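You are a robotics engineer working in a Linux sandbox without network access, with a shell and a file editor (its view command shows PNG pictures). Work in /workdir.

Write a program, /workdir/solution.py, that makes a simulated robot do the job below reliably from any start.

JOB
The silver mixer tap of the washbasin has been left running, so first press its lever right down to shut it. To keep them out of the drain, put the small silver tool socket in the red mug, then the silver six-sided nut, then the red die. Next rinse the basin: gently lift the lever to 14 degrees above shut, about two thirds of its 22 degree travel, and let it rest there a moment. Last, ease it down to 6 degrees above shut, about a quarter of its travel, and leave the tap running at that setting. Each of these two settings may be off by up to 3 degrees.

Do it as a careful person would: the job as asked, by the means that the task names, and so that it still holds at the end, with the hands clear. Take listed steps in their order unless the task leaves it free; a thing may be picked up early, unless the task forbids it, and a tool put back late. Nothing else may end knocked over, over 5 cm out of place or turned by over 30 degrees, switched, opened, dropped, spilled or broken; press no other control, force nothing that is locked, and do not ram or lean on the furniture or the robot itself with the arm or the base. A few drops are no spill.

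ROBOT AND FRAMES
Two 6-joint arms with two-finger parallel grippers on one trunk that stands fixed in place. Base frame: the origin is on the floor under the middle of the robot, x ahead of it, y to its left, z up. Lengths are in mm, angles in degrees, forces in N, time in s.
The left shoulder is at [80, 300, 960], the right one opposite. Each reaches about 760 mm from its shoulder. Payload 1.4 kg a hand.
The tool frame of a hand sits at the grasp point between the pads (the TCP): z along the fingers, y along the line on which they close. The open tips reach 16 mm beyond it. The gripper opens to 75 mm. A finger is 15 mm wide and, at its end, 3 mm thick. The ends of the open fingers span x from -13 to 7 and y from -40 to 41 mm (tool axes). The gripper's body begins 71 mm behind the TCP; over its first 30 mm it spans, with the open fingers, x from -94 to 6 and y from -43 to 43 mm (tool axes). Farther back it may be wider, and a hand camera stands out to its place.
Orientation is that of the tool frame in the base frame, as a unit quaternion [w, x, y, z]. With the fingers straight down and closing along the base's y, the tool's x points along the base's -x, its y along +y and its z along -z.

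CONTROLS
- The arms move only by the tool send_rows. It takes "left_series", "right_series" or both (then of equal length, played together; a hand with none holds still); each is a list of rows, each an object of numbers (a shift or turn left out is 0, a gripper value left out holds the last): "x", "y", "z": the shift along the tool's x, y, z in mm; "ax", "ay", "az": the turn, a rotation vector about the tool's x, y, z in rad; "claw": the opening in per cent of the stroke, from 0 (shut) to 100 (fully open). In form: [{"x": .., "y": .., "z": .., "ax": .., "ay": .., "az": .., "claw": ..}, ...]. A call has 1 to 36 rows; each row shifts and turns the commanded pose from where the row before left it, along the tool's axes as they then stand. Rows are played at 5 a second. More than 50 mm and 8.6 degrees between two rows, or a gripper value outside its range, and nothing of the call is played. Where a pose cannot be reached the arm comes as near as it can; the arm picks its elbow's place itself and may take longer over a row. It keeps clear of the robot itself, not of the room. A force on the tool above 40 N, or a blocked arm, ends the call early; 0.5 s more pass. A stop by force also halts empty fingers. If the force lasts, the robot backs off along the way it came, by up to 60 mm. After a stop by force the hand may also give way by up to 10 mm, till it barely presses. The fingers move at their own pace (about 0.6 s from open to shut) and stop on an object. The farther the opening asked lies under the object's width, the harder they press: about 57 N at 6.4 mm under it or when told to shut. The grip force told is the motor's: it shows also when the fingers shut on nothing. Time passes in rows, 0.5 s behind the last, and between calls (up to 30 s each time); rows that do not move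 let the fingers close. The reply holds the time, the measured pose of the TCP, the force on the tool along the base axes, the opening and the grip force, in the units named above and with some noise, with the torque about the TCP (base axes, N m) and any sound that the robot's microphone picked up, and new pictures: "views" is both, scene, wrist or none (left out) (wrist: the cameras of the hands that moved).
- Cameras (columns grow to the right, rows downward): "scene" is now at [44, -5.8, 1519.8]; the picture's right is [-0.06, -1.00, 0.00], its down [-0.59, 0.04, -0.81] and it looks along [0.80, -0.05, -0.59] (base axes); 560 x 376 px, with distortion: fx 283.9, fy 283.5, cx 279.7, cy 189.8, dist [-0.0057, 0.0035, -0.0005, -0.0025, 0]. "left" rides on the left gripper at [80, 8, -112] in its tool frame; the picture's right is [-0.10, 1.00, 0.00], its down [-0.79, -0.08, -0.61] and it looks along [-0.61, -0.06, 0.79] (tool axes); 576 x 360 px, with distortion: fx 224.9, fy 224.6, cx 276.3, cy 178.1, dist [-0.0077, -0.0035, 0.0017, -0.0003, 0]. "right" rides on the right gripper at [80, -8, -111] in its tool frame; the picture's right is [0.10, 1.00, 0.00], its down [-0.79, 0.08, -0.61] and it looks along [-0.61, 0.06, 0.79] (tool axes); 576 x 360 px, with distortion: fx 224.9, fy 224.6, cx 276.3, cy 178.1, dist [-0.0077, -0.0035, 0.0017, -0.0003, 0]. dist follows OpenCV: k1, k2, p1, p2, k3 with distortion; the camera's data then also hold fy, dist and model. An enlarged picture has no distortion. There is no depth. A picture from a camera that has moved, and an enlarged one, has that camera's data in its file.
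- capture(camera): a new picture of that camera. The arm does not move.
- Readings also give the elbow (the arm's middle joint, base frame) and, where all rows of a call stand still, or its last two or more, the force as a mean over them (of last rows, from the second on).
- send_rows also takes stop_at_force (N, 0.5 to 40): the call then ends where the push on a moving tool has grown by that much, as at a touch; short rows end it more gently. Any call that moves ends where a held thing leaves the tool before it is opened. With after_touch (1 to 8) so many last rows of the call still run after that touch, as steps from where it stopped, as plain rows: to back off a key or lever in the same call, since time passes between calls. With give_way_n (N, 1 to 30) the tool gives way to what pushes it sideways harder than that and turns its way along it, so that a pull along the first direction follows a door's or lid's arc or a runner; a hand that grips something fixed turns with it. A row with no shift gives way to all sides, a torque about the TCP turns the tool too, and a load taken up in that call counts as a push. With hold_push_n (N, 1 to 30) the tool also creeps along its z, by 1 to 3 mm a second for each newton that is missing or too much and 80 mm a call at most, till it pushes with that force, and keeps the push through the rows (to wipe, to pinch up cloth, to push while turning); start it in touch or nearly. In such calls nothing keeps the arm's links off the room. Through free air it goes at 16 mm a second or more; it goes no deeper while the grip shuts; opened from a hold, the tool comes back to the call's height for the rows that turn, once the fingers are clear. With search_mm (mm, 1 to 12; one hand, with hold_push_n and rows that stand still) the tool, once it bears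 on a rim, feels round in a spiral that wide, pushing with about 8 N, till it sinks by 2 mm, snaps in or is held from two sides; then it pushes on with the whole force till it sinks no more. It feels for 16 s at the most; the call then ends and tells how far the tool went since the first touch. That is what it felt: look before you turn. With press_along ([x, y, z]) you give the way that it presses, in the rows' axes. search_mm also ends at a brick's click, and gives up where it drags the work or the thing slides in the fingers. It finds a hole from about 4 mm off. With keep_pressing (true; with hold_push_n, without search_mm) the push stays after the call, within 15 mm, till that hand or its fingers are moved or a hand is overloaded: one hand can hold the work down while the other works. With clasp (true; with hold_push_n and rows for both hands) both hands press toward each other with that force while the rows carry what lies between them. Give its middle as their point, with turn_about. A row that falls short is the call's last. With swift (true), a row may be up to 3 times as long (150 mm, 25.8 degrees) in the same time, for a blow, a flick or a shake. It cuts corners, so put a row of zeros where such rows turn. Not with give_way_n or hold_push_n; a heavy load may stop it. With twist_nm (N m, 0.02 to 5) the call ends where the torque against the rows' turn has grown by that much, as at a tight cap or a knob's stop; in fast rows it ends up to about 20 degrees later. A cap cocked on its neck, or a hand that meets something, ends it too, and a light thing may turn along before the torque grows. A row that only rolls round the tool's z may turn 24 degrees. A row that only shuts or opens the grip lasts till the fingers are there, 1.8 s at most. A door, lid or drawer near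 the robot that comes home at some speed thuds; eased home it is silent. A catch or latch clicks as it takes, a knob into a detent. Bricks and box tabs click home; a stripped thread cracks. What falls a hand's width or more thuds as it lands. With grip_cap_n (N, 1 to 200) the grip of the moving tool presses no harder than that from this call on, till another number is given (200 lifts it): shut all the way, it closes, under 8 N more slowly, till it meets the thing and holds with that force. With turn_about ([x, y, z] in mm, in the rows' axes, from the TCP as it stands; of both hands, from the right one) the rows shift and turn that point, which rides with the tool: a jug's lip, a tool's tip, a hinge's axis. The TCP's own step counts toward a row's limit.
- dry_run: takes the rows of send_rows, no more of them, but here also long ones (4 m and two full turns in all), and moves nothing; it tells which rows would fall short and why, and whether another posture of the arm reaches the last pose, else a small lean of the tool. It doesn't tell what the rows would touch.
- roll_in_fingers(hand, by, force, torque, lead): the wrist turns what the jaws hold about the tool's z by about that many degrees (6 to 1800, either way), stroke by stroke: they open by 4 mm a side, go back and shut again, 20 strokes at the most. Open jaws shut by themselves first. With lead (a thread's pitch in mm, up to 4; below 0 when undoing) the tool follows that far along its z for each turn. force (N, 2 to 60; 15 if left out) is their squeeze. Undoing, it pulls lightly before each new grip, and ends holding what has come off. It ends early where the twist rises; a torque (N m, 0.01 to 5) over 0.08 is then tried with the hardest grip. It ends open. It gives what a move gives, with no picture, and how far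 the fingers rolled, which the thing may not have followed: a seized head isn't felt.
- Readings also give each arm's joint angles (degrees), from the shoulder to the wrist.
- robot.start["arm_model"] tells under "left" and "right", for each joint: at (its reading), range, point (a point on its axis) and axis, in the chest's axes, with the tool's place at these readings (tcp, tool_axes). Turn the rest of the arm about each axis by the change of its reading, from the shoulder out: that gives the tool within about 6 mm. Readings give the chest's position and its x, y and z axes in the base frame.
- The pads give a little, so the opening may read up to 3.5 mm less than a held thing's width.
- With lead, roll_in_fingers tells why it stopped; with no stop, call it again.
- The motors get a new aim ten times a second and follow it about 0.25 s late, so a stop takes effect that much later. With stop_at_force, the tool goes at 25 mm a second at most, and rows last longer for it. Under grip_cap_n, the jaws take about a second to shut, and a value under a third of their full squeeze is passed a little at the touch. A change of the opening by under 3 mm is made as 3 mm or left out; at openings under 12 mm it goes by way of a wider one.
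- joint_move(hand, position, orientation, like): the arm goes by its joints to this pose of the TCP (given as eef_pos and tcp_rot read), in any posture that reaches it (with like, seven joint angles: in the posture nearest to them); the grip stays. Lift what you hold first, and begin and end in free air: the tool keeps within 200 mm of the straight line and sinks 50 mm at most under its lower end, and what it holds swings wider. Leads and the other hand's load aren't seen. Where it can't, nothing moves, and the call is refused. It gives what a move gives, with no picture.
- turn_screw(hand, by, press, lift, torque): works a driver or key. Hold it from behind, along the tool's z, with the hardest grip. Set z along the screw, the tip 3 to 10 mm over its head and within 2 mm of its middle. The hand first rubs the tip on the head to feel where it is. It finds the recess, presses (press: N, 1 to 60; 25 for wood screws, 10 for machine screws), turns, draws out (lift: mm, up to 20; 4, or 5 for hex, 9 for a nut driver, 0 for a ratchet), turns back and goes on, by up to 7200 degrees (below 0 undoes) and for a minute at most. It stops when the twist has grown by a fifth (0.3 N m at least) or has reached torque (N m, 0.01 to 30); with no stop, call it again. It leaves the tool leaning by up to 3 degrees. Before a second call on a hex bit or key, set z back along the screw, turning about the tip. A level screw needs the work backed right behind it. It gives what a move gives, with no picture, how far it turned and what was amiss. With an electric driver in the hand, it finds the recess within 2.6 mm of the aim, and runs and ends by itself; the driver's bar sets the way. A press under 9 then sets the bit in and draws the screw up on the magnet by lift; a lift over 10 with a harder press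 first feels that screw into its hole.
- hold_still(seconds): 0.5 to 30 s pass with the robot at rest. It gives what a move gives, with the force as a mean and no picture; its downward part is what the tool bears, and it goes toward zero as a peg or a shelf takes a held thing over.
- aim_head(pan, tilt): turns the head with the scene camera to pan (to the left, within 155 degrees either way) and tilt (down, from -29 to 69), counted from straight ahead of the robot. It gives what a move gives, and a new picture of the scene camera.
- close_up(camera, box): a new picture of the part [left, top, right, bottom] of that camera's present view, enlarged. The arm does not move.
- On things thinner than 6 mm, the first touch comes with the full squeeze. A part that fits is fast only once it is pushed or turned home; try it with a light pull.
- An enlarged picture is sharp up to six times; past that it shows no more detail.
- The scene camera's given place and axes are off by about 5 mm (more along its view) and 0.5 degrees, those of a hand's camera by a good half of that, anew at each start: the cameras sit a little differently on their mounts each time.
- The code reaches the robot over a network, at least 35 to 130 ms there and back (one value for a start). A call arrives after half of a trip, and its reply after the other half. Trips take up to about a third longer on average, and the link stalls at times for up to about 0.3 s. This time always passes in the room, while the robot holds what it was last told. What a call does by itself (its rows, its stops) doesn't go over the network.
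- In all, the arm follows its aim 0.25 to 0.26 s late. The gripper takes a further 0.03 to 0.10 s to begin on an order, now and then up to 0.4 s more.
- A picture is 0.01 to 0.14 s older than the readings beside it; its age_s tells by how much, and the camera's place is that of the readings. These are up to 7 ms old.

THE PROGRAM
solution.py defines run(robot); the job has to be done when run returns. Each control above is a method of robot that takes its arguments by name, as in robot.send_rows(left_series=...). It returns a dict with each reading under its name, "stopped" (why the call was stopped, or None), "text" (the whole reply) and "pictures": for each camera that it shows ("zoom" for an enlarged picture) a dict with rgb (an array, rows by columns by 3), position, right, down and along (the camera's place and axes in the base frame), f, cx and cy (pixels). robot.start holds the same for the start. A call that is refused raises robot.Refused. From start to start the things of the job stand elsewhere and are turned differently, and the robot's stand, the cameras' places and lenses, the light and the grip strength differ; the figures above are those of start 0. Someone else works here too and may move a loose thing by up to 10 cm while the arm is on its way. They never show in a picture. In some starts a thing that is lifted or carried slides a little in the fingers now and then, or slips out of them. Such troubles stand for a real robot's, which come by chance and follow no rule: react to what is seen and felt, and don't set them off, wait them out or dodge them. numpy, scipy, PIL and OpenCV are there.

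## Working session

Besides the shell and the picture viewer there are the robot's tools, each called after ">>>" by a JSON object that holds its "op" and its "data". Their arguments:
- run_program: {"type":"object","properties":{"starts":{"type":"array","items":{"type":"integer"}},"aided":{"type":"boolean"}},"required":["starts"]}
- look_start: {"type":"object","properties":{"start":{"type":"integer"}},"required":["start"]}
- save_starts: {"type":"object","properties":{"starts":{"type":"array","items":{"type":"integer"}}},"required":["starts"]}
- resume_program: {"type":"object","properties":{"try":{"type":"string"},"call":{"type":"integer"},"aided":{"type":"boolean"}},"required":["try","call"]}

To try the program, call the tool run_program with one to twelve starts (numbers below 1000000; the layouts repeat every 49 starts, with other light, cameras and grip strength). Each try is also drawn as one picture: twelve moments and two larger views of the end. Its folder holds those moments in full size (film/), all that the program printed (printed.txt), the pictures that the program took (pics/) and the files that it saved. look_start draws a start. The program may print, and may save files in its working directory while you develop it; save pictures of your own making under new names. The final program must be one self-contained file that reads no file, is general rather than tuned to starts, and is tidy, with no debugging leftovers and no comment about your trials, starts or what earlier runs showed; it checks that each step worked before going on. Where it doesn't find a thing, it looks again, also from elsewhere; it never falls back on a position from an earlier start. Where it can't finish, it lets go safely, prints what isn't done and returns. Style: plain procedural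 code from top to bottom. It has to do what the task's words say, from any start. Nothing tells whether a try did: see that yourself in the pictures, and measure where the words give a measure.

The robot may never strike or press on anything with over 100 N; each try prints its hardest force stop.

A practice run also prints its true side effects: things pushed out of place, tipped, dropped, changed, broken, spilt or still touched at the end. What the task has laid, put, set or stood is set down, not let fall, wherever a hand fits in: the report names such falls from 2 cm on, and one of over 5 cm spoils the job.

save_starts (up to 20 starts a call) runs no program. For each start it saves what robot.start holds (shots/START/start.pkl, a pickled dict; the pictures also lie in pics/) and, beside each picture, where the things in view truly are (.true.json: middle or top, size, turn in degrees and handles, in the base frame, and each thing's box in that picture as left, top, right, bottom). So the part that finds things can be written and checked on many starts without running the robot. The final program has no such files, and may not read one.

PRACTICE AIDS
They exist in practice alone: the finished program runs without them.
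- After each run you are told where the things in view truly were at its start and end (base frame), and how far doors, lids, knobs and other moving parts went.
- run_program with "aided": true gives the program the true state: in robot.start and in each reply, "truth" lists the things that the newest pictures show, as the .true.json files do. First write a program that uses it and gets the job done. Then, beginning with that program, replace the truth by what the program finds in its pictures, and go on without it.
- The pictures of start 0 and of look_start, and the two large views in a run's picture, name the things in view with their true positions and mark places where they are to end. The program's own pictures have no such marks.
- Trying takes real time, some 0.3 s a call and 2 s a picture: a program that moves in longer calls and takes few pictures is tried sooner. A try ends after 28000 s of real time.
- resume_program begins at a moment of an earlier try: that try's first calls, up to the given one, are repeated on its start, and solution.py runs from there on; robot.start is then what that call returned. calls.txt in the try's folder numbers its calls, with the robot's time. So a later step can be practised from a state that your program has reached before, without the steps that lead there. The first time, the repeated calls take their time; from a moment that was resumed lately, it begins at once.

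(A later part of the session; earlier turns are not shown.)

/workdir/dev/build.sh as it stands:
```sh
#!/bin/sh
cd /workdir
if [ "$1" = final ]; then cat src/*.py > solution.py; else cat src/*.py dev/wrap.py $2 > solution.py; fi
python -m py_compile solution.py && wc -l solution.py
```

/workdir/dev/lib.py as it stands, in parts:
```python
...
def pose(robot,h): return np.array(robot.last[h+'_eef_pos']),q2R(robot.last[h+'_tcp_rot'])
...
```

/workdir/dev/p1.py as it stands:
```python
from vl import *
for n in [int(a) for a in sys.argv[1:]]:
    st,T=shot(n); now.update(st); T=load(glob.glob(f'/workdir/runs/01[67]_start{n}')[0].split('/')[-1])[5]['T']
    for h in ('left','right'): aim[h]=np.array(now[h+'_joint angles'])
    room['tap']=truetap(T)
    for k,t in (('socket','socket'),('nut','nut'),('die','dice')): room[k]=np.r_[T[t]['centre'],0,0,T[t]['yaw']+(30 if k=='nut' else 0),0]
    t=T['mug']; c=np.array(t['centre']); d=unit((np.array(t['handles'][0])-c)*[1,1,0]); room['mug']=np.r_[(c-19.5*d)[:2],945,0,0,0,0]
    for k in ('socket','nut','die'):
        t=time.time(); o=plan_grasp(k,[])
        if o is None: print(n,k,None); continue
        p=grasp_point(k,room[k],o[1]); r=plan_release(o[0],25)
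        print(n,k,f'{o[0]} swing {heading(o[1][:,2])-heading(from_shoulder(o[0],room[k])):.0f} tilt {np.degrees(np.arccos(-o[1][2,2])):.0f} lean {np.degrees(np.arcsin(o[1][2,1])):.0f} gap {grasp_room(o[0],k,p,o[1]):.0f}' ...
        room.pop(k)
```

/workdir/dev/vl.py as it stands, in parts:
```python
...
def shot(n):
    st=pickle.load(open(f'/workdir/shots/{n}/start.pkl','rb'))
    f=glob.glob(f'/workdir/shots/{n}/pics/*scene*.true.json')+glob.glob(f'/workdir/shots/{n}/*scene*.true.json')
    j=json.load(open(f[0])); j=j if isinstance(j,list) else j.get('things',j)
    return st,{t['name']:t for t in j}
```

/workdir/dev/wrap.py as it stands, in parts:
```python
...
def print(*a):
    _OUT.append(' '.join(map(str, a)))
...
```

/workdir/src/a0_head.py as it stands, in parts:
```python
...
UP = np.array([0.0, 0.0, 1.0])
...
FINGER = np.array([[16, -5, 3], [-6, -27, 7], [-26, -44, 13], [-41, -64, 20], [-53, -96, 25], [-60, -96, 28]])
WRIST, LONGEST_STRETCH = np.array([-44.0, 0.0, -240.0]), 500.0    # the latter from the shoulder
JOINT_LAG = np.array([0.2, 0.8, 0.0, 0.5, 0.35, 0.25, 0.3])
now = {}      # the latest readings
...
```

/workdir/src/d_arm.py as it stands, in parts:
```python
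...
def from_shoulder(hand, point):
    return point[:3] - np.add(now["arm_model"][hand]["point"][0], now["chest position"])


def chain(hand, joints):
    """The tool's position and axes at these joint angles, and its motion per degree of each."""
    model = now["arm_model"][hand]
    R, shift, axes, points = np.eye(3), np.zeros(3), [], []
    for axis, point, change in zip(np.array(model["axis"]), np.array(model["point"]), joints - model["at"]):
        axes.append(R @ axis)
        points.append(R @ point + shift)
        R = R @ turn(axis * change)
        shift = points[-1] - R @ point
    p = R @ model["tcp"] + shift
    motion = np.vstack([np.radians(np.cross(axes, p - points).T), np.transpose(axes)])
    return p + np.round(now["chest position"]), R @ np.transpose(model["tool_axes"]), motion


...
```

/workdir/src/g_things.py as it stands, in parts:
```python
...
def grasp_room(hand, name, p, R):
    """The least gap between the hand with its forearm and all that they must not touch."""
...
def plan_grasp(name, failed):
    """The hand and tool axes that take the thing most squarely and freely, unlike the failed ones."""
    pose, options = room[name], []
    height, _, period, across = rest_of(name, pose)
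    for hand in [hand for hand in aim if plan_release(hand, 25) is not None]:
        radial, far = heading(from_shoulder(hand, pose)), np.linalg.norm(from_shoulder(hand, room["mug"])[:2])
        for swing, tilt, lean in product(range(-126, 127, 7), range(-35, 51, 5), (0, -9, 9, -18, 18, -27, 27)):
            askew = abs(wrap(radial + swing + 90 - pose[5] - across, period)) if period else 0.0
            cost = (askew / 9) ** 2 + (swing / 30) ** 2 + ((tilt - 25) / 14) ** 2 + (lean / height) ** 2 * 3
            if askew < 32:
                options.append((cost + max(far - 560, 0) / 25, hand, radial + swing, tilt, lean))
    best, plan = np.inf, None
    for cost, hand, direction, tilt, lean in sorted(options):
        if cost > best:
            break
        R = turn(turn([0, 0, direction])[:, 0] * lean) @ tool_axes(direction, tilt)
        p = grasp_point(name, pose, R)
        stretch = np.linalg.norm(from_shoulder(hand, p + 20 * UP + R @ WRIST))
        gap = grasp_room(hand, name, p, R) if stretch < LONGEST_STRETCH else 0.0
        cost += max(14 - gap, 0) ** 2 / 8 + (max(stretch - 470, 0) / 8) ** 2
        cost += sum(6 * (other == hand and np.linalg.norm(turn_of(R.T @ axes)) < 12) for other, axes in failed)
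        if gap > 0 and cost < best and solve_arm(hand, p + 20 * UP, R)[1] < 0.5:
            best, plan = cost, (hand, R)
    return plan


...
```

```bash
cd /workdir && python - <<'EOF'
s=open('src/d_arm.py').read()
a=s.index('def chain')
s=s[:a]+'''def stretch(hand, p, R):
    """How far the wrist is from the arm's second joint with the tool at this pose."""
    wrist, joint = from_shoulder(hand, p + R @ WRIST), np.subtract(*now["arm_model"][hand]["point"][1::-1])
    return np.hypot(np.hypot(*wrist[:2]) - np.hypot(*joint[:2]), wrist[2] - joint[2])


'''+s[a:]
open('src/d_arm.py','w').write(s)
s=open('src/g_things.py').read()
s=s.replace('''        stretch = np.linalg.norm(from_shoulder(hand, p + 20 * UP + R @ WRIST))
        gap = grasp_room(hand, name, p, R) if stretch < LONGEST_STRETCH else 0.0
        cost += max(14 - gap, 0) ** 2 / 8 + (max(stretch - 470, 0) / 8) ** 2''','''        spare = LONGEST_STRETCH - stretch(hand, p + 20 * UP, R)
        gap = grasp_room(hand, name, p, R) if spare > 0 else 0.0
        cost += max(14 - gap, 0) ** 2 / 8 + (max(30 - spare, 0) / 10) ** 2''')
open('src/g_things.py','w').write(s)
s=open('src/a0_head.py').read()
s=s.replace('''WRIST, LONGEST_STRETCH = np.array([-44.0, 0.0, -240.0]), 500.0    # the latter from the shoulder''','''WRIST, LONGEST_STRETCH = np.array([-44.0, 0.0, -240.0]), 512.0''')
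open('src/a0_head.py','w').write(s)
EOF
cd dev && python - <<'EOF'
from vl import *
st,T=shot(0); now.update(st); h='right'
for q4 in (2,10,16,22,28,42,60,80,100):
    j=np.array(now[h+'_joint angles']); j[3]=q4; p,R,_=chain(h,j); print(q4,'%.0f'%stretch(h,p,R),end='; ')
print()
EOF
python p1.py 0 2 5 6 9 11 12 13 16; sed -i 's/^def wristd.*/wristd=stretch/' p3.py; python p3.py 0
```

```text
2 514; 10 516; 16 516; 22 515; 28 512; 42 501; 60 475; 80 432; 100 377; 
0 socket right swing 28 tilt 35 lean 0 gap 13 G [-1.2 -0.   5.2] q4 71 release [ 13.4  12.  -12. ] 50 0.3s
0 nut left swing 7 tilt 40 lean 0 gap 44 G [ 2.4  0.  13.8] q4 61 release [  2.8  -1.  -22. ] 20 0.1s
0 die right swing 28 tilt 40 lean 0 gap 14 G [ 0.8 -0.   9.9] q4 68 release [ 13.4  12.  -12. ] 50 0.1s
2 socket right swing -0 tilt 25 lean 0 gap 52 G [-1.2  0.   5. ] q4 101 release [13.7  6.1 -4. ] 60 0.1s
2 nut right swing 28 tilt 35 lean 0 gap 21 G [ 2.4 -0.  13.6] q4 59 release [13.7  6.1 -4. ] 60 0.1s
2 die right swing 14 tilt 40 lean 0 gap 14 G [ 0.8 -0.   9.9] q4 57 release [13.7  6.1 -4. ] 60 0.1s
5 socket left swing 0 tilt 25 lean 0 gap 35 G [-1.2  0.   5. ] q4 83 release [  2.9  -0.6 -22. ] 20 0.1s
5 nut left swing -42 tilt 5 lean 0 gap 12 G [ 2.4 -0.  12.3] q4 59 release [  2.9  -0.6 -22. ] 20 0.1s
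5 die left swing 56 tilt 50 lean 0 gap 14 G [ 0.8 -0.   9.8] q4 104 release [  2.9  -0.6 -22. ] 20 0.2s
6 socket left swing 0 tilt 25 lean 0 gap 14 G [-1.2  0.   5. ] q4 87 release [  2.9  -0.7 -22. ] 20 0.1s
6 nut left swing 42 tilt 45 lean 0 gap 13 G [ 2.4  0.  13.9] q4 109 release [  2.9  -0.7 -22. ] 20 0.1s
6 die left swing -35 tilt 25 lean 0 gap 30 G [0.8 0.  9.6] q4 63 release [  2.9  -0.7 -22. ] 20 0.1s
9 socket left swing 0 tilt 35 lean 0 gap 23 G [-1.2 -0.   5.2] q4 63 release [  5.7  -1.9 -20. ] 25 0.1s
9 nut left swing 35 tilt 30 lean 0 gap 10 G [ 2.4  0.  13.5] q4 65 release [  5.7  -1.9 -20. ] 25 0.1s
9 die left swing 56 tilt 45 lean 0 gap 13 G [0.8 0.  9.9] q4 74 release [  5.7  -1.9 -20. ] 25 0.1s
11 socket right swing 0 tilt 25 lean 0 gap 52 G [-1.2 -0.   5. ] q4 89 release [ 13.9  11.4 -12. ] 50 0.1s
11 nut left swing -7 tilt 40 lean 0 gap 11 G [ 2.4 -0.  13.8] q4 88 release [  8.4  -3.2 -20. ] 30 0.1s
11 die left swing -21 tilt 35 lean 0 gap 44 G [0.8 0.  9.9] q4 66 release [  8.4  -3.2 -20. ] 30 0.1s
12 socket left swing -14 tilt 35 lean 0 gap 15 G [-1.2  0.   5.2] q4 64 release [  5.7  -2.  -20. ] 25 0.1s
12 nut left swing 21 tilt 30 lean 0 gap 15 G [ 2.4 -0.  13.5] q4 68 release [  5.7  -2.  -20. ] 25 0.1s
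12 die left swing 49 tilt 30 lean 0 gap 13 G [ 0.8 -0.   9.8] q4 65 release [  5.7  -2.  -20. ] 25 0.1s
13 socket left swing -0 tilt 25 lean 0 gap 35 G [-1.2  0.   5. ] q4 72 release [  3.   -0.5 -22. ] 20 0.1s
13 nut left swing 28 tilt 40 lean 0 gap 11 G [ 2.4 -0.  13.8] q4 106 release [  3.   -0.5 -22. ] 20 0.1s
13 die left swing 56 tilt 45 lean 0 gap 13 G [ 0.8 -0.   9.9] q4 94 release [  3.   -0.5 -22. ] 20 0.1s
16 socket right swing 0 tilt 25 lean 0 gap 19 G [-1.2  0.   5. ] q4 113 release [  8.6   2.7 -20. ] 30 0.1s
16 nut right swing 14 tilt 25 lean 0 gap 15 G [ 2.4 -0.  13.3] q4 100 release [  8.6   2.7 -20. ] 30 0.1s
16 die right swing 35 tilt 40 lean 0 gap 11 G [ 0.8 -0.   9.9] q4 102 release [  8.6   2.7 -20. ] 30 0.1s
0 [ 873.  -200.   985.     0.     0.  -178.9   20. ] [array([ 802.9, -516.2,   69.2]), array([814.9,  83.7,  69.2])]
100              -              -              -              -              -     r-40/45/40     r-40/45/40     r-40/45/40              -
145              -              -    r+50/45/-32    r+40/45/-24    r+40/40/-24     r+30/45/-8     r-40/45/16      r-10/45/8     r-30/50/16
190              -    r+40/45/-24    r+40/40/-16     r+40/40/-8     r+40/40/-8      r-50/40/8      r-40/35/8      r-40/40/8      r-40/45/8
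235              -    r+50/45/-16     r+50/40/-8    r-120/-25/8    r-120/-25/0    r-120/-20/0    r+120/-25/0      r-50/35/0      r-50/45/0
280              -              -    r-110/-25/8      r+60/25/0      r+70/30/0      r-80/30/0      r-70/25/0      r-70/40/0      r-60/40/0
```

```bash
cd /workdir && sed -i 's|(max(30 - spare, 0) / 10) \*\* 2|(max(25 - spare, 0) / 14) ** 2|' src/g_things.py && dev/build.sh dev
```

```text
1188 solution.py
```

>>> {"op": "run_program", "data": {"starts": [18,19,20,21,22,23,24,25,26,27,28,29]}}

```text
start 18: the program ran to its end; ended at 190 s after 223 calls; force stops 0; side effects: none; picture: runs/018_start18/film.png
truly, at the start (base frame, mm): tap lever middle [854.0, -193.0, 1001.0], turned to 20.0 degrees (shut 0.0, open 22.0); socket middle [502.0, -33.0, 863.0], turned 30.0 degrees; mug middle [557.0, 178.0, 898.0], turned 88.0 degrees; nut middle [507.0, 44.0, 854.0], turned 105.0 degrees; dice middle [523.0, 86.0, 858.0], turned -92.0 degrees; right vanity unit door middle [501.0, -376.0, 461.0], turned to 0.0 degrees (shut 0.0, open 108.0)
truly, at the end (base frame, mm): tap lever middle [849.0, -193.0, 996.0], turned to -0.0 degrees (shut 0.0, open 22.0); socket middle [546.0, 164.0, 864.0], turned 159.0 degrees; mug middle [556.0, 178.0, 898.0], turned 88.0 degrees; nut middle [562.0, 153.0, 860.0], turned 99.0 degrees; dice middle [523.0, 86.0, 858.0], turned -92.0 degrees; guest towel middle [489.0, -643.0, 1114.0], its own corners [[416.0, -650.0, 987.0], [575.0, -662.0, 993.0], [556.0, -634.0, 991.0], [398.0, -629.0, 1000.0]], 7% lying open
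truly, parts that move: tap lever turns from 0 (shut) to 22 (open) degrees: 20 at the start, -0 to 20 on the way, -0 at the end; right vanity unit door turns from 0 (shut) to 108 (open) degrees: 0 at the start, 0 to 0 on the way, 0 at the end; soap dispenser pump slides from 0 (shut) to 13 (open) mm: -0 at the start, -0 to -0 on the way, -0 at the end; left vanity unit door turns from 0 (shut) to 108 (open) degrees: 0 at the start, 0 to 0 on the way, 0 at the end
#57 t69 pick_up ==> False [0.2s]
#195 t177 hover_over ==> False [0.4s]
#223 t180 stow ==> False [21.1s]
Not done: put the nut in the mug; put the die in the mug; rinse the basin; leave the tap running low

start 19: the program ran to its end; ended at 160 s after 142 calls; force stops 0; side effects: none; picture: runs/018_start19/film.png
truly, at the start (base frame, mm): tap lever middle [851.0, -104.0, 1001.0], turned to 20.0 degrees (shut 0.0, open 22.0); socket middle [491.0, 36.0, 863.0], turned 75.0 degrees; mug middle [516.0, 233.0, 898.0], turned 94.0 degrees; nut middle [495.0, 97.0, 854.0], turned -86.0 degrees; dice middle [501.0, 153.0, 858.0], turned 4.0 degrees; right vanity unit door middle [520.0, -324.0, 461.0], turned to 0.0 degrees (shut 0.0, open 108.0)
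truly, at the end (base frame, mm): tap lever middle [847.0, -104.0, 996.0], turned to -0.0 degrees (shut 0.0, open 22.0); socket middle [523.0, 219.0, 864.0], turned 136.0 degrees; mug middle [515.0, 233.0, 898.0], turned 94.0 degrees; nut middle [500.0, 220.0, 860.0], turned 91.0 degrees; dice middle [501.0, 153.0, 858.0], turned 4.0 degrees; guest towel middle [537.0, -591.0, 1114.0], its own corners [[465.0, -606.0, 987.0], [624.0, -601.0, 993.0], [603.0, -575.0, 991.0], [445.0, -586.0, 1000.0]], 7% lying open
truly, parts that move: tap lever turns from 0 (shut) to 22 (open) degrees: 20 at the start, -0 to 20 on the way, -0 at the end; right vanity unit door turns from 0 (shut) to 108 (open) degrees: 0 at the start, 0 to 0 on the way, 0 at the end; soap dispenser pump slides from 0 (shut) to 13 (open) mm: -0 at the start, -0 to -0 on the way, -0 at the end; left vanity unit door turns from 0 (shut) to 108 (open) degrees: 0 at the start, 0 to 0 on the way, 0 at the end
#134 t143 hover_over ==> False [0.4s]
#139 t154 hover_over ==> False [0.2s]
#142 t160 stow ==> False [2.9s]
Not done: put the die in the mug; rinse the basin; leave the tap running low

start 20: the program ran to its end; ended at 214 s after 212 calls; force stops 0; side effects: none; picture: runs/018_start20/film.png
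truly, at the start (base frame, mm): tap lever middle [851.0, -119.0, 1001.0], turned to 20.0 degrees (shut 0.0, open 22.0); socket middle [490.0, -12.0, 863.0], turned -23.0 degrees; mug middle [522.0, 224.0, 898.0], turned 93.0 degrees; nut middle [499.0, 89.0, 854.0], turned -87.0 degrees; dice middle [488.0, 138.0, 858.0], turned -131.0 degrees; right vanity unit door middle [516.0, -333.0, 461.0], turned to 0.0 degrees (shut 0.0, open 108.0); toothbrush middle [838.0, 224.0, 948.0], turned 121.0 degrees
truly, at the end (base frame, mm): tap lever middle [847.0, -119.0, 996.0], turned to -0.0 degrees (shut 0.0, open 22.0); socket middle [507.0, 208.0, 864.0], turned 154.0 degrees; mug middle [522.0, 224.0, 898.0], turned 93.0 degrees; nut middle [525.0, 202.0, 860.0], turned -75.0 degrees; dice middle [488.0, 138.0, 858.0], turned -131.0 degrees; guest towel middle [528.0, -600.0, 1114.0], its own corners [[456.0, -614.0, 987.0], [615.0, -611.0, 993.0], [595.0, -585.0, 991.0], [436.0, -594.0, 1000.0]], 7% lying open
truly, parts that move: tap lever turns from 0 (shut) to 22 (open) degrees: 20 at the start, -0 to 20 on the way, -0 at the end; right vanity unit door turns from 0 (shut) to 108 (open) degrees: 0 at the start, 0 to 0 on the way, 0 at the end; soap dispenser pump slides from 0 (shut) to 13 (open) mm: -0 at the start, -0 to -0 on the way, -0 at the end; left vanity unit door turns from 0 (shut) to 108 (open) degrees: 0 at the start, 0 to 0 on the way, 0 at the end
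#120 t128 hover_over ==> False [0.3s]
#146 t147 pick_up ==> False [0.2s]
#163 t166 pick_up ==> False [0.2s]
#172 t175 hover_over ==> False [0.2s]
#182 t186 hover_over ==> False [0.3s]
#209 t210 pick_up ==> False [0.6s]
#212 t214 stow ==> False [16.5s]
Not done: put the nut in the mug; put the die in the mug; rinse the basin; leave the tap running low

start 21: the program ran to its end; ended at 215 s after 204 calls; force stops 0; side effects: none; picture: runs/018_start21/film.png
truly, at the start (base frame, mm): tap lever middle [810.0, -253.0, 1001.0], turned to 20.0 degrees (shut 0.0, open 22.0); socket middle [467.0, -85.0, 863.0], turned -114.0 degrees; mug middle [522.0, 125.0, 898.0], turned 86.0 degrees; nut middle [471.0, 0.0, 854.0], turned -57.0 degrees; dice middle [471.0, -33.0, 858.0], turned 89.0 degrees; plug middle [820.0, -354.0, 863.0], turned -94.0 degrees; right vanity unit door middle [452.0, -427.0, 461.0], turned to 0.0 degrees (shut 0.0, open 108.0)
truly, at the end (base frame, mm): tap lever middle [807.0, -253.0, 998.0], turned to 7.2 degrees (shut 0.0, open 22.0); mug middle [521.0, 125.0, 898.0], turned 86.0 degrees; nut middle [530.0, 89.0, 860.0], turned -97.0 degrees; guest towel middle [434.0, -694.0, 1114.0], its own corners [[361.0, -699.0, 987.0], [519.0, -715.0, 993.0], [501.0, -687.0, 991.0], [343.0, -677.0, 1000.0]], 7% lying open
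truly, parts that move: tap lever turns from 0 (shut) to 22 (open) degrees: 20 at the start, -0 to 20 on the way, 7.2 at the end; right vanity unit door turns from 0 (shut) to 108 (open) degrees: 0 at the start, 0 to 0 on the way, 0 at the end; soap dispenser pump slides from 0 (shut) to 13 (open) mm: -0 at the start, -0 to -0 on the way, -0 at the end; left vanity unit door turns from 0 (shut) to 108 (open) degrees: 0 at the start, 0 to 0 on the way, 0 at the end
The job is done.

start 22: the program ran to its end; ended at 261 s after 248 calls; force stops 0; side effects: none; picture: runs/018_start22/film.png
truly, at the start (base frame, mm): tap lever middle [814.0, -296.0, 1001.0], turned to 20.0 degrees (shut 0.0, open 22.0); socket middle [486.0, -75.0, 863.0], turned -171.0 degrees; mug middle [543.0, 94.0, 898.0], turned 84.0 degrees; nut middle [478.0, -122.0, 854.0], turned -122.0 degrees; dice middle [482.0, -39.0, 858.0], turned -105.0 degrees; plug middle [820.0, -398.0, 863.0], turned -96.0 degrees
truly, at the end (base frame, mm): tap lever middle [810.0, -296.0, 997.0], turned to 5.0 degrees (shut 0.0, open 22.0); mug middle [543.0, 94.0, 898.0], turned 84.0 degrees; dice middle [542.0, 72.0, 872.0], turned -100.0 degrees; guest towel middle [419.0, -720.0, 1114.0], its own corners [[345.0, -723.0, 987.0], [503.0, -746.0, 993.0], [487.0, -716.0, 991.0], [329.0, -700.0, 1000.0]], 7% lying open
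truly, parts that move: tap lever turns from 0 (shut) to 22 (open) degrees: 20 at the start, -0 to 20 on the way, 5 at the end; soap dispenser pump slides from 0 (shut) to 13 (open) mm: -0 at the start, -0 to -0 on the way, -0 at the end; left vanity unit door turns from 0 (shut) to 108 (open) degrees: 0 at the start, 0 to 0 on the way, 0 at the end
#80 t98 hover_over ==> False [0.2s]
#122 t147 hover_over ==> False [0.2s]
The job is done.

start 23: the program ran to its end; ended at 180 s after 178 calls; force stops 0; side effects: none; picture: runs/018_start23/film.png
truly, at the start (base frame, mm): tap lever middle [837.0, -98.0, 1001.0], turned to 20.0 degrees (shut 0.0, open 22.0); socket middle [466.0, -13.0, 863.0], turned -87.0 degrees; mug middle [485.0, 221.0, 898.0], turned 97.0 degrees; nut middle [462.0, 23.0, 854.0], turned 60.0 degrees; dice middle [466.0, 124.0, 858.0], turned -83.0 degrees; right vanity unit door middle [517.0, -335.0, 461.0], turned to 0.0 degrees (shut 0.0, open 108.0)
truly, at the end (base frame, mm): tap lever middle [832.0, -99.0, 996.0], turned to -0.0 degrees (shut 0.0, open 22.0); socket middle [504.0, 192.0, 864.0], turned -38.0 degrees; mug middle [484.0, 221.0, 898.0], turned 97.0 degrees; nut middle [486.0, 201.0, 860.0], turned 109.0 degrees; dice middle [466.0, 124.0, 858.0], turned -83.0 degrees; guest towel middle [548.0, -600.0, 1114.0], its own corners [[477.0, -619.0, 987.0], [636.0, -606.0, 993.0], [613.0, -581.0, 991.0], [456.0, -601.0, 1000.0]], 7% lying open
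truly, parts that move: tap lever turns from 0 (shut) to 22 (open) degrees: 20 at the start, -0 to 20 on the way, -0 at the end; right vanity unit door turns from 0 (shut) to 108 (open) degrees: 0 at the start, 0 to 0 on the way, 0 at the end; soap dispenser pump slides from 0 (shut) to 13 (open) mm: -0 at the start, -0 to -0 on the way, -0 at the end; left vanity unit door turns from 0 (shut) to 108 (open) degrees: 0 at the start, 0 to 0 on the way, 0 at the end
#72 t89 hover_over ==> False [0.2s]
#144 t152 pick_up ==> False [0.4s]
#158 t169 pick_up ==> False [0.2s]
#178 t175 stow ==> False [12.9s]
Not done: put the nut in the mug; put the die in the mug; rinse the basin; leave the tap running low

start 24: the program ran to its end; ended at 250 s after 225 calls; force stops 0; side effects: none; picture: runs/018_start24/film.png
truly, at the start (base frame, mm): tap lever middle [850.0, -259.0, 1001.0], turned to 20.0 degrees (shut 0.0, open 22.0); socket middle [514.0, -22.0, 863.0], turned -163.0 degrees; mug middle [557.0, 115.0, 898.0], turned 87.0 degrees; nut middle [515.0, -94.0, 854.0], turned 152.0 degrees; dice middle [522.0, 23.0, 858.0], turned -93.0 degrees
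truly, at the end (base frame, mm): tap lever middle [846.0, -259.0, 997.0], turned to 4.4 degrees (shut 0.0, open 22.0); socket middle [561.0, 95.0, 869.0], turned -179.0 degrees; mug middle [557.0, 115.0, 898.0], turned 87.0 degrees; nut middle [545.0, 101.0, 864.0], turned -21.0 degrees; dice middle [537.0, 107.0, 879.0], turned -128.0 degrees; guest towel middle [480.0, -705.0, 1114.0], its own corners [[407.0, -712.0, 987.0], [565.0, -726.0, 993.0], [547.0, -697.0, 991.0], [389.0, -690.0, 1000.0]], 7% lying open
truly, parts that move: tap lever turns from 0 (shut) to 22 (open) degrees: 20 at the start, -0 to 20 on the way, 4.4 at the end; soap dispenser pump slides from 0 (shut) to 13 (open) mm: -0 at the start, -0 to -0 on the way, -0 at the end; left vanity unit door turns from 0 (shut) to 108 (open) degrees: 0 at the start, 0 to 0 on the way, 0 at the end
The job is done.

start 25: the program ran to its end; ended at 232 s after 240 calls; force stops 0; side effects: none; picture: runs/018_start25/film.png
truly, at the start (base frame, mm): tap lever middle [855.0, -184.0, 1001.0], turned to 20.0 degrees (shut 0.0, open 22.0); socket middle [507.0, 12.0, 863.0], turned 10.0 degrees; mug middle [545.0, 176.0, 898.0], turned 90.0 degrees; nut middle [515.0, 43.0, 854.0], turned -90.0 degrees; dice middle [504.0, 74.0, 858.0], turned 176.0 degrees; guest towel middle [505.0, -647.0, 1114.0], its own corners [[433.0, -656.0, 987.0], [592.0, -663.0, 993.0], [572.0, -636.0, 991.0], [414.0, -635.0, 1000.0]], 7% lying open; right vanity unit door middle [508.0, -379.0, 461.0], turned to 0.0 degrees (shut 0.0, open 108.0)
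truly, at the end (base frame, mm): tap lever middle [851.0, -184.0, 997.0], turned to 6.0 degrees (shut 0.0, open 22.0); socket middle [552.0, 157.0, 869.0], turned -16.0 degrees; mug middle [545.0, 176.0, 898.0], turned 90.0 degrees; nut middle [538.0, 144.0, 860.0], turned 58.0 degrees; dice middle [535.0, 172.0, 864.0], turned -45.0 degrees; guest towel middle [505.0, -647.0, 1114.0], its own corners [[433.0, -656.0, 987.0], [592.0, -663.0, 993.0], [572.0, -636.0, 991.0], [414.0, -635.0, 1000.0]], 7% lying open
truly, parts that move: tap lever turns from 0 (shut) to 22 (open) degrees: 20 at the start, -0 to 20 on the way, 6 at the end; right vanity unit door turns from 0 (shut) to 108 (open) degrees: 0 at the start, 0 to 0 on the way, 0 at the end; soap dispenser pump slides from 0 (shut) to 13 (open) mm: -0 at the start, -0 to -0 on the way, -0 at the end; left vanity unit door turns from 0 (shut) to 108 (open) degrees: 0 at the start, 0 to 0 on the way, 0 at the end
The job is done.

start 26: the program ran to its end; ended at 189 s after 183 calls; force stops 0; side effects: none; picture: runs/018_start26/film.png
truly, at the start (base frame, mm): tap lever middle [837.0, -256.0, 1001.0], turned to 20.0 degrees (shut 0.0, open 22.0); socket middle [482.0, -152.0, 863.0], turned -89.0 degrees; mug middle [532.0, 108.0, 898.0], turned 89.0 degrees; nut middle [494.0, -59.0, 854.0], turned -157.0 degrees; dice middle [492.0, 27.0, 858.0], turned 117.0 degrees
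truly, at the end (base frame, mm): tap lever middle [832.0, -256.0, 996.0], turned to -0.0 degrees (shut 0.0, open 22.0); mug middle [531.0, 108.0, 898.0], turned 89.0 degrees; nut middle [507.0, 88.0, 864.0], turned 75.0 degrees; dice middle [492.0, 27.0, 858.0], turned 117.0 degrees; guest towel middle [482.0, -714.0, 1114.0], its own corners [[409.0, -723.0, 987.0], [568.0, -731.0, 993.0], [549.0, -703.0, 991.0], [391.0, -701.0, 1000.0]], 7% lying open
truly, parts that move: tap lever turns from 0 (shut) to 22 (open) degrees: 20 at the start, -0 to 20 on the way, -0 at the end; soap dispenser pump slides from 0 (shut) to 13 (open) mm: -0 at the start, -0 to -0 on the way, -0 at the end; left vanity unit door turns from 0 (shut) to 108 (open) degrees: 0 at the start, 0 to 0 on the way, 0 at the end
#117 t125 pick_up ==> False [0.2s]
#155 t170 hover_over ==> False [0.3s]
#165 t178 hover_over ==> False [0.2s]
#183 t182 stow ==> False [14.0s]
Not done: put the nut in the mug; put the die in the mug; rinse the basin; leave the tap running low

start 27: the program ran to its end; ended at 151 s after 177 calls; force stops 0; side effects: none; picture: runs/018_start27/film.png
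truly, at the start (base frame, mm): tap lever middle [832.0, -212.0, 1001.0], turned to 20.0 degrees (shut 0.0, open 22.0); socket middle [498.0, -35.0, 863.0], turned -110.0 degrees; mug middle [548.0, 168.0, 898.0], turned 86.0 degrees; nut middle [506.0, 7.0, 854.0], turned 174.0 degrees; dice middle [511.0, 77.0, 858.0], turned -94.0 degrees; right vanity unit door middle [473.0, -383.0, 461.0], turned to 0.0 degrees (shut 0.0, open 108.0); plug middle [841.0, -313.0, 863.0], turned -94.0 degrees
truly, at the end (base frame, mm): tap lever middle [827.0, -212.0, 996.0], turned to -0.0 degrees (shut 0.0, open 22.0); socket middle [538.0, 131.0, 864.0], turned -132.0 degrees; mug middle [548.0, 169.0, 898.0], turned 86.0 degrees; nut middle [544.0, 158.0, 864.0], turned 173.0 degrees; dice middle [511.0, 77.0, 858.0], turned -94.0 degrees; guest towel middle [452.0, -650.0, 1114.0], its own corners [[379.0, -654.0, 987.0], [537.0, -672.0, 993.0], [520.0, -643.0, 991.0], [361.0, -632.0, 1000.0]], 7% lying open
truly, parts that move: tap lever turns from 0 (shut) to 22 (open) degrees: 20 at the start, -0 to 20 on the way, -0 at the end; right vanity unit door turns from 0 (shut) to 108 (open) degrees: 0 at the start, 0 to 0 on the way, 0 at the end; soap dispenser pump slides from 0 (shut) to 13 (open) mm: -0 at the start, -0 to -0 on the way, -0 at the end; left vanity unit door turns from 0 (shut) to 108 (open) degrees: 0 at the start, 0 to 0 on the way, 0 at the end
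#177 t131 stow ==> False [19.3s]
Not done: put the nut in the mug; put the die in the mug; rinse the basin; leave the tap running low

start 28: the program ran to its end; ended at 287 s after 302 calls; force stops 0; side effects: none; picture: runs/018_start28/film.png
truly, at the start (base frame, mm): tap lever middle [843.0, -333.0, 1001.0], turned to 20.0 degrees (shut 0.0, open 22.0); socket middle [506.0, -148.0, 863.0], turned 166.0 degrees; mug middle [567.0, 55.0, 898.0], turned 84.0 degrees; nut middle [525.0, -76.0, 854.0], turned -96.0 degrees; dice middle [529.0, -36.0, 858.0], turned -96.0 degrees
truly, at the end (base frame, mm): tap lever middle [839.0, -332.0, 997.0], turned to 5.5 degrees (shut 0.0, open 22.0); mug middle [568.0, 55.0, 898.0], turned 85.0 degrees; nut middle [585.0, 51.0, 860.0], turned 29.0 degrees; dice middle [584.0, 51.0, 872.0], turned -144.0 degrees; guest towel middle [453.0, -761.0, 1114.0], its own corners [[380.0, -764.0, 987.0], [538.0, -785.0, 993.0], [520.0, -756.0, 990.0], [362.0, -742.0, 1000.0]], 7% lying open
truly, parts that move: tap lever turns from 0 (shut) to 22 (open) degrees: 20 at the start, -0 to 20 on the way, 5.5 at the end; soap dispenser pump slides from 0 (shut) to 13 (open) mm: -0 at the start, -0 to -0 on the way, -0 at the end; left vanity unit door turns from 0 (shut) to 108 (open) degrees: 0 at the start, 0 to 0 on the way, 0 at the end
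#149 t148 hover_over ==> False [0.5s]
The job is done.

start 29: the program ran to its end; ended at 281 s after 273 calls; force stops 0; side effects: none; picture: runs/018_start29/film.png
truly, at the start (base frame, mm): tap lever middle [848.0, -299.0, 1001.0], turned to 20.0 degrees (shut 0.0, open 22.0); socket middle [524.0, -79.0, 863.0], turned -95.0 degrees; mug middle [569.0, 86.0, 898.0], turned 85.0 degrees; nut middle [527.0, -44.0, 854.0], turned -95.0 degrees; dice middle [521.0, -10.0, 858.0], turned 12.0 degrees
truly, at the end (base frame, mm): tap lever middle [844.0, -298.0, 997.0], turned to 5.5 degrees (shut 0.0, open 22.0); mug middle [569.0, 86.0, 898.0], turned 85.0 degrees; nut middle [583.0, 80.0, 860.0], turned -139.0 degrees; dice middle [587.0, 64.0, 868.0], turned -146.0 degrees; guest towel middle [462.0, -731.0, 1114.0], its own corners [[389.0, -735.0, 987.0], [546.0, -754.0, 993.0], [529.0, -725.0, 991.0], [372.0, -712.0, 1000.0]], 7% lying open
truly, parts that move: tap lever turns from 0 (shut) to 22 (open) degrees: 20 at the start, -0 to 20 on the way, 5.5 at the end; soap dispenser pump slides from 0 (shut) to 13 (open) mm: -0 at the start, -0 to -0 on the way, -0 at the end; left vanity unit door turns from 0 (shut) to 108 (open) degrees: 0 at the start, 0 to 0 on the way, 0 at the end
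The job is done.
```

```bash
cd /workdir && for s in 18 19 20 22 23 26 27 28; do echo == $s; grep -E 'survey|hover_over|pick_up|put_in_mug|search_by|thing_from_hand \w+ None' runs/018_start$s/trace.txt | sed -e 's/err \[nan nan nan\]//g' -e 's/\[[0-9.]*s\]//' -e 's/  */ /g' -e 's/mug [0-9.]* \[[^]]*\] at \[[^]]*\] |//' -e 's/\(0\.[0-9][0-9]\) \[[^]]*\]/\1/g' | cut -c1-130 | head -24; done
```

```text
== 18
#48 t58 survey  socket 0.53 at [ 373. -125.5] | nut 0.65 at [ 377.2 -148.3] | die 0.82 at [ 357.6 -265.9] 
#57 t69 thing_from_hand socket None in tool None w 34.3 s0.20 
#57 t69 pick_up ==> False 
#61 t76 survey  socket 0.62 at [ 374. -147.] | nut 0.65 at [ 371.9 -223.6] | die 0.82 at [ 357.7 -265.9] 
#71 t87 pick_up ==> True 
#80 t98 put_in_mug ==> True 
#91 t102 survey  socket 0.64 at [ -1. 330.2] | nut 0.66 at [ 371.6 -223.8] | die 0.83 at [ 357.5 -265.9] 
#100 t102 survey  socket 0.56 at [-117.2 62.5] | nut 0.65 at [ 371.6 -223.8] | die 0.83 at [ 357.5 -265.9] 
#109 t102 survey  socket 0.59 at [-93.7 57.6] | nut 0.66 at [ 371.6 -223.8] | die 0.83 at [ 357.5 -265.9] 
#118 t102 survey  socket 0.55 at [-173.6 407. ] | nut 0.66 at [ 371.6 -223.8] | die 0.83 at [ 357.5 -265.9] 
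#127 t102 survey  socket 0.53 at [ -1. 330.2] | nut 0.65 at [ 371.6 -223.8] | die 0.83 at [ 357.5 -265.9] 
#137 t102 survey  socket MISSING | nut 0.66 at [ 371.6 -223.8] | die 0.83 at [ 357.5 -265.9] 
#138 t102 survey  nut 0.64 at [ 371.8 -223.6] | die 0.82 at [ 357.6 -265.9] 
#148 t145 pick_up ==> True 
#157 t155 put_in_mug ==> True 
#167 t159 survey  nut 0.60 at [-143.9 8.8] | die 0.83 at [ 357.5 -265.9] 
#175 t159 survey  nut 0.57 at [-164.9 -261.8] | die 0.83 at [ 357.5 -265.9] 
#183 t159 survey  nut 0.57 at [-143.6 -261.7] | die 0.83 at [ 357.5 -265.9] 
#190 t159 survey  nut 0.54 at [355.7 313.7] | die 0.83 at [ 357.5 -265.9] 
#195 t177 thing_from_hand nut None in tool None w 33.7 s0.38 
#195 t177 hover_over ==> False 
#206 t180 survey  nut 0.63 at [-27.9 379. ] | die 0.83 at [ 357.5 -265.9] 
#214 t180 survey  nut 0.60 at [-126.5 -261.5] | die 0.84 at [ 357.5 -265.9] 
#223 t180 survey  nut 0.57 at [-174.4 382.2] | die 0.83 at [ 357.5 -265.9] 
== 19
#48 t62 survey  socket 0.68 at [ 367.5 -162.2] | nut 0.67 at [ 360.3 -223.8] | die 0.77 at [ 350.3 -280. ] 
#58 t74 pick_up ==> True 
#67 t86 put_in_mug ==> True 
#78 t90 survey  socket 0.54 at [-172.9 410.6] | nut 0.71 at [ 360.3 -223.9] | die 0.88 at [ 350.2 -280. ] 
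#88 t90 survey  socket MISSING | nut 0.71 at [ 360.3 -223.8] | die 0.88 at [ 350.2 -280. ] 
#89 t90 survey  nut 0.66 at [ 360.3 -223.8] | die 0.77 at [ 350.3 -280. ] 
#99 t113 pick_up ==> True 
#108 t124 put_in_mug ==> True 
#118 t128 survey  nut 0.56 at [-121. -264.7] | die 0.88 at [ 350.1 -280. ] 
#128 t128 survey  nut MISSING | die 0.88 at [ 350.2 -280. ] 
#129 t128 survey  die 0.77 at [ 350.3 -280. ] 
#134 t143 thing_from_hand die None in tool None w 34.1 s0.28 
#134 t143 hover_over ==> False 
#137 t149 survey  die 0.67 at [ 350.3 -280. ] 
#139 t154 thing_from_hand die None in tool None w 34.1 s0.39 
#139 t154 hover_over ==> False 
#142 t160 survey  die 0.57 at [ 265.8 -303.5] 
== 20
#44 t55 survey  socket 0.57 at [ 371.8 -118.4] | nut 0.64 at [ 359.8 -218.6] | die 0.73 at [ 368.1 -268.4] 
#54 t67 pick_up ==> True 
#63 t78 put_in_mug ==> True 
#74 t82 survey  socket 0.59 at [-40.9 299.9] | nut 0.69 at [ 359.7 -218.7] | die 0.75 at [ 368. -268.4] 
#84 t82 survey  socket MISSING | nut 0.68 at [ 359.7 -218.7] | die 0.75 at [ 368. -268.4] 
#85 t82 survey  nut 0.65 at [ 359.8 -218.6] | die 0.74 at [ 368.1 -268.5] 
#97 t106 pick_up ==> True 
#106 t116 put_in_mug ==> True 
#115 t120 survey  nut 0.55 at [384.1 311.1] | die 0.75 at [ 368. -268.4] 
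#120 t128 thing_from_hand nut None in tool None w 33.6 s0.39 
#120 t128 hover_over ==> False 
#130 t132 survey  nut 0.56 at [-143.4 -263.4] | die 0.75 at [ 368. -268.4] 
#133 t132 survey  nut 0.55 at [394.6 341.1] | die 0.74 at [ 368. -268.4] 
#146 t147 thing_from_hand nut None in tool None w 33.6 s0.35 
#146 t147 pick_up ==> False 
#152 t153 survey  nut 0.54 at [395.9 338.4] | die 0.74 at [ 368. -268.4] 
#163 t166 pick_up ==> False 
#170 t171 survey  nut 0.62 at [404.2 359.8] | die 0.74 at [ 368. -268.4] 
#172 t175 thing_from_hand nut None in tool None w 34.0 s0.38 
#172 t175 hover_over ==> False 
#177 t179 survey  nut 0.58 at [393.4 338.7] | die 0.74 at [ 368. -268.4] 
#182 t186 thing_from_hand nut None in tool None w 34.0 s0.40 
#182 t186 hover_over ==> False 
#190 t190 survey  nut 0.53 at [ 389.5 -386.8] | die 0.74 at [ 368. -268.4] 
== 22
#47 t59 survey  socket 0.70 at [ 365.1 -183.5] | nut 0.65 at [ 368. -135.5] | die 0.85 at [ 373.2 -218.9] 
#60 t74 pick_up ==> True 
#69 t84 put_in_mug ==> True 
#78 t89 survey  socket 0.54 at [202.6 380.1] | nut 0.67 at [ 368. -135.4] | die 0.86 at [ 373. -219.] 
#80 t98 thing_from_hand socket None in tool None w 33.6 s0.09 
#80 t98 hover_over ==> False 
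#92 t103 survey  socket MISSING | nut 0.67 at [ 368. -135.4] | die 0.86 at [ 373. -218.9] 
#93 t103 survey  nut 0.65 at [ 368. -135.5] | die 0.85 at [ 373.2 -218.9] 
#104 t123 pick_up ==> True 
#113 t135 put_in_mug ==> True 
#120 t140 survey  nut 0.56 at [ 206.2 -243.3] | die 0.86 at [ 373. -219.] 
#122 t147 thing_from_hand nut None in tool None w 33.6 s0.30 
#122 t147 hover_over ==> False 
#132 t154 survey  nut 0.58 at [-120.8 -260.8] | die 0.86 at [ 373. -218.9] 
#140 t154 survey  nut 0.54 at [-234.7 -35.2] | die 0.86 at [ 373. -219.] 
#148 t154 survey  nut 0.54 at [-146.5 -259.9] | die 0.86 at [ 373. -218.9] 
#158 t154 survey  nut MISSING | die 0.86 at [ 373. -218.9] 
#159 t154 survey  die 0.85 at [ 373.2 -218.9] 
#169 t180 pick_up ==> True 
#178 t192 put_in_mug ==> True 
#190 t196 survey  die MISSING 
== 23
#48 t58 survey  socket 0.64 at [ 373. -124.9] | nut 0.68 at [ 373.5 -160.8] | die 0.83 at [ 358.5 -261.1] 
#58 t70 pick_up ==> True 
#67 t82 put_in_mug ==> True 
#70 t86 survey  socket 0.53 at [ 388.4 -391.8] | nut 0.67 at [ 373.4 -160.8] | die 0.82 at [ 358.5 -261.1] 
#72 t89 thing_from_hand socket None in tool None w 33.9 s0.22 
#72 t89 hover_over ==> False 
#83 t94 survey  socket 0.58 at [-93. 63.9] | nut 0.68 at [ 373.4 -160.9] | die 0.92 at [ 358.4 -261.2] 
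#92 t94 survey  socket 0.60 at [-43.5 304.4] | nut 0.70 at [ 208.9 -250.4] | die 0.92 at [ 358.4 -261.2] 
#102 t94 survey  socket MISSING | nut 0.68 at [ 373.4 -160.9] | die 0.91 at [ 358.4 -261.2] 
#103 t94 survey  nut 0.66 at [ 373.5 -160.8] | die 0.82 at [ 358.5 -261.1] 
#113 t120 pick_up ==> True 
#122 t131 put_in_mug ==> True 
#126 t135 survey  nut 0.67 at [ 203.3 -249.7] | die 0.82 at [ 358.5 -261.1] 
#128 t135 survey  nut 0.56 at [ 234.7 -251.6] | die 0.82 at [ 358.5 -261.1] 
#130 t135 survey  nut 0.56 at [ 203.9 -249.8] | die 0.83 at [ 358.5 -261.1] 
#131 t135 survey  nut 0.54 at [ 376.5 -406.9] | die 0.83 at [ 358.5 -261.1] 
#144 t152 pick_up ==> False 
#148 t157 survey  nut 0.53 at [ 394.2 -398.8] | die 0.82 at [ 358.5 -261.2] 
#158 t169 pick_up ==> False 
#170 t175 survey  nut 0.59 at [-112.9 -260.8] | die 0.91 at [ 358.4 -261.2] 
#178 t175 survey  nut 0.58 at [-137.6 -260.4] | die 0.91 at [ 358.4 -261.2] 
== 26
#47 t58 survey  socket 0.63 at [371.6 -99.6] | nut 0.67 at [ 208.9 -258.1] | die 0.71 at [ 363.1 -281.2] 
#57 t73 pick_up ==> True 
#66 t86 put_in_mug ==> True 
#77 t90 survey  socket 0.58 at [ -0. 335.4] | nut 0.67 at [ 361.2 -194.7] | die 0.70 at [ 363. -281.2] 
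#85 t90 survey  socket 0.56 at [-100.8 -245.6] | nut 0.66 at [ 361.2 -194.7] | die 0.70 at [ 363.1 -281.2] 
#93 t90 survey  socket 0.54 at [-124.9 -280.8] | nut 0.66 at [ 361.2 -194.7] | die 0.70 at [ 363. -281.2] 
#103 t90 survey  socket MISSING | nut 0.69 at [ 208.8 -258.1] | die 0.70 at [ 363.1 -281.2] 
#104 t90 survey  nut 0.64 at [ 361.2 -194.6] | die 0.70 at [ 363.1 -281.2] 
#117 t125 thing_from_hand nut None in tool None w 34.2 s0.21 
#117 t125 pick_up ==> False 
#120 t130 survey  nut 0.65 at [ 361.1 -194.6] | die 0.70 at [ 363.1 -281.2] 
#132 t145 pick_up ==> True 
#141 t156 put_in_mug ==> True 
#145 t161 survey  nut 0.69 at [ 209.1 -258.2] | die 0.70 at [ 363.1 -281.2] 
#147 t161 survey  nut 0.57 at [ 208.6 -258.1] | die 0.70 at [ 363.1 -281.2] 
#150 t161 survey  nut 0.53 at [342.5 222.4] | die 0.70 at [ 363.1 -281.2] 
#155 t170 thing_from_hand nut None in tool None w 34.2 s0.38 
#155 t170 hover_over ==> False 
#163 t173 survey  nut 0.54 at [ 294.4 -404.8] | die 0.70 at [ 363.1 -281.1] 
#165 t178 thing_from_hand nut None in tool None w 34.2 s0.31 
#165 t178 hover_over ==> False 
#175 t182 survey  nut 0.58 at [-173.2 -258.2] | die 0.70 at [ 363.1 -281.2] 
#183 t182 survey  nut 0.57 at [-120.8 -262.1] | die 0.70 at [ 362.9 -281.2] 
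== 27
#47 t57 survey  socket 0.68 at [ 361.1 -150.3] | nut 0.68 at [ 356.4 -193.4] | die 0.83 at [ 356.6 -263.7] 
#57 t69 pick_up ==> True 
#66 t81 put_in_mug ==> True 
#76 t84 survey  socket 0.53 at [ -94.8 -288.5] | nut 0.72 at [ 356.3 -193.3] | die 0.82 at [ 356.4 -263.6] 
#85 t84 survey  socket 0.60 at [ -1.2 328.8] | nut 0.71 at [ 356.4 -193.3] | die 0.83 at [ 356.6 -263.7] 
#94 t84 survey  socket 0.57 at [-94.4 56.4] | nut 0.71 at [ 356.3 -193.3] | die 0.83 at [ 356.6 -263.7] 
#104 t84 survey  socket MISSING | nut 0.71 at [ 356.3 -193.3] | die 0.83 at [ 356.6 -263.7] 
#105 t84 survey  nut 0.69 at [ 356.4 -193.4] | die 0.83 at [ 356.6 -263.7] 
#115 t116 pick_up ==> True 
#124 t127 put_in_mug ==> True 
#133 t131 survey  nut 0.53 at [188.4 19.9] | die 0.82 at [ 356.5 -263.7] 
#141 t131 survey  nut 0.55 at [-138.9 6.8] | die 0.83 at [ 356.6 -263.7] 
#149 t131 survey  nut 0.56 at [-121.8 -261.7] | die 0.82 at [ 356.6 -263.7] 
#157 t131 survey  nut 0.54 at [-148.8 -371. ] | die 0.82 at [ 356.6 -263.7] 
#160 t131 survey  nut 0.53 at [253.5 388.4] | die 0.82 at [ 356.6 -263.7] 
#168 t131 survey  nut 0.54 at [-173.2 -263.1] | die 0.83 at [ 356.6 -263.7] 
#177 t131 survey  nut 0.62 at [-28.9 377.2] | die 0.83 at [ 356.6 -263.7] 
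== 28
#47 t57 survey  socket 0.62 at [ 369.4 -157.4] | nut 0.67 at [ 356.3 -232.6] | die 0.83 at [ 355. -273.3] 
#57 t69 pick_up ==> True 
#66 t80 put_in_mug ==> True 
#77 t86 survey  socket 0.60 at [ 4.7 334.2] | nut 0.71 at [ 356.2 -232.6] | die 0.85 at [ 354.9 -273.3] 
#85 t86 survey  socket 0.62 at [-109.9 -282.1] | nut 0.72 at [ 356.2 -232.6] | die 0.85 at [ 354.9 -273.3] 
#94 t86 survey  socket 0.58 at [-61.8 328.6] | nut 0.71 at [ 356.4 -232.6] | die 0.84 at [ 354.9 -273.3] 
#104 t86 survey  socket MISSING | nut 0.71 at [ 356.2 -232.6] | die 0.85 at [ 354.9 -273.4] 
#105 t86 survey  nut 0.67 at [ 356.3 -232.6] | die 0.83 at [ 355. -273.3] 
#117 t119 pick_up ==> True 
#126 t131 put_in_mug ==> True 
#135 t136 survey  nut 0.53 at [-0.3 32.7] | die 0.84 at [ 354.9 -273.4] 
#142 t136 survey  nut 0.53 at [353.9 349.1] | die 0.84 at [ 354.9 -273.4] 
#149 t148 thing_from_hand nut None in tool None w 34.2 s0.26 
#149 t148 hover_over ==> False 
#160 t154 survey  nut 0.58 at [-159.1 -259.7] | die 0.85 at [ 354.9 -273.4] 
#170 t154 survey  nut MISSING | die 0.84 at [ 354.9 -273.4] 
#171 t154 survey  die 0.83 at [ 354.9 -273.4] 
#181 t173 pick_up ==> True 
#190 t185 put_in_mug ==> True 
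#202 t190 survey  die MISSING 
```

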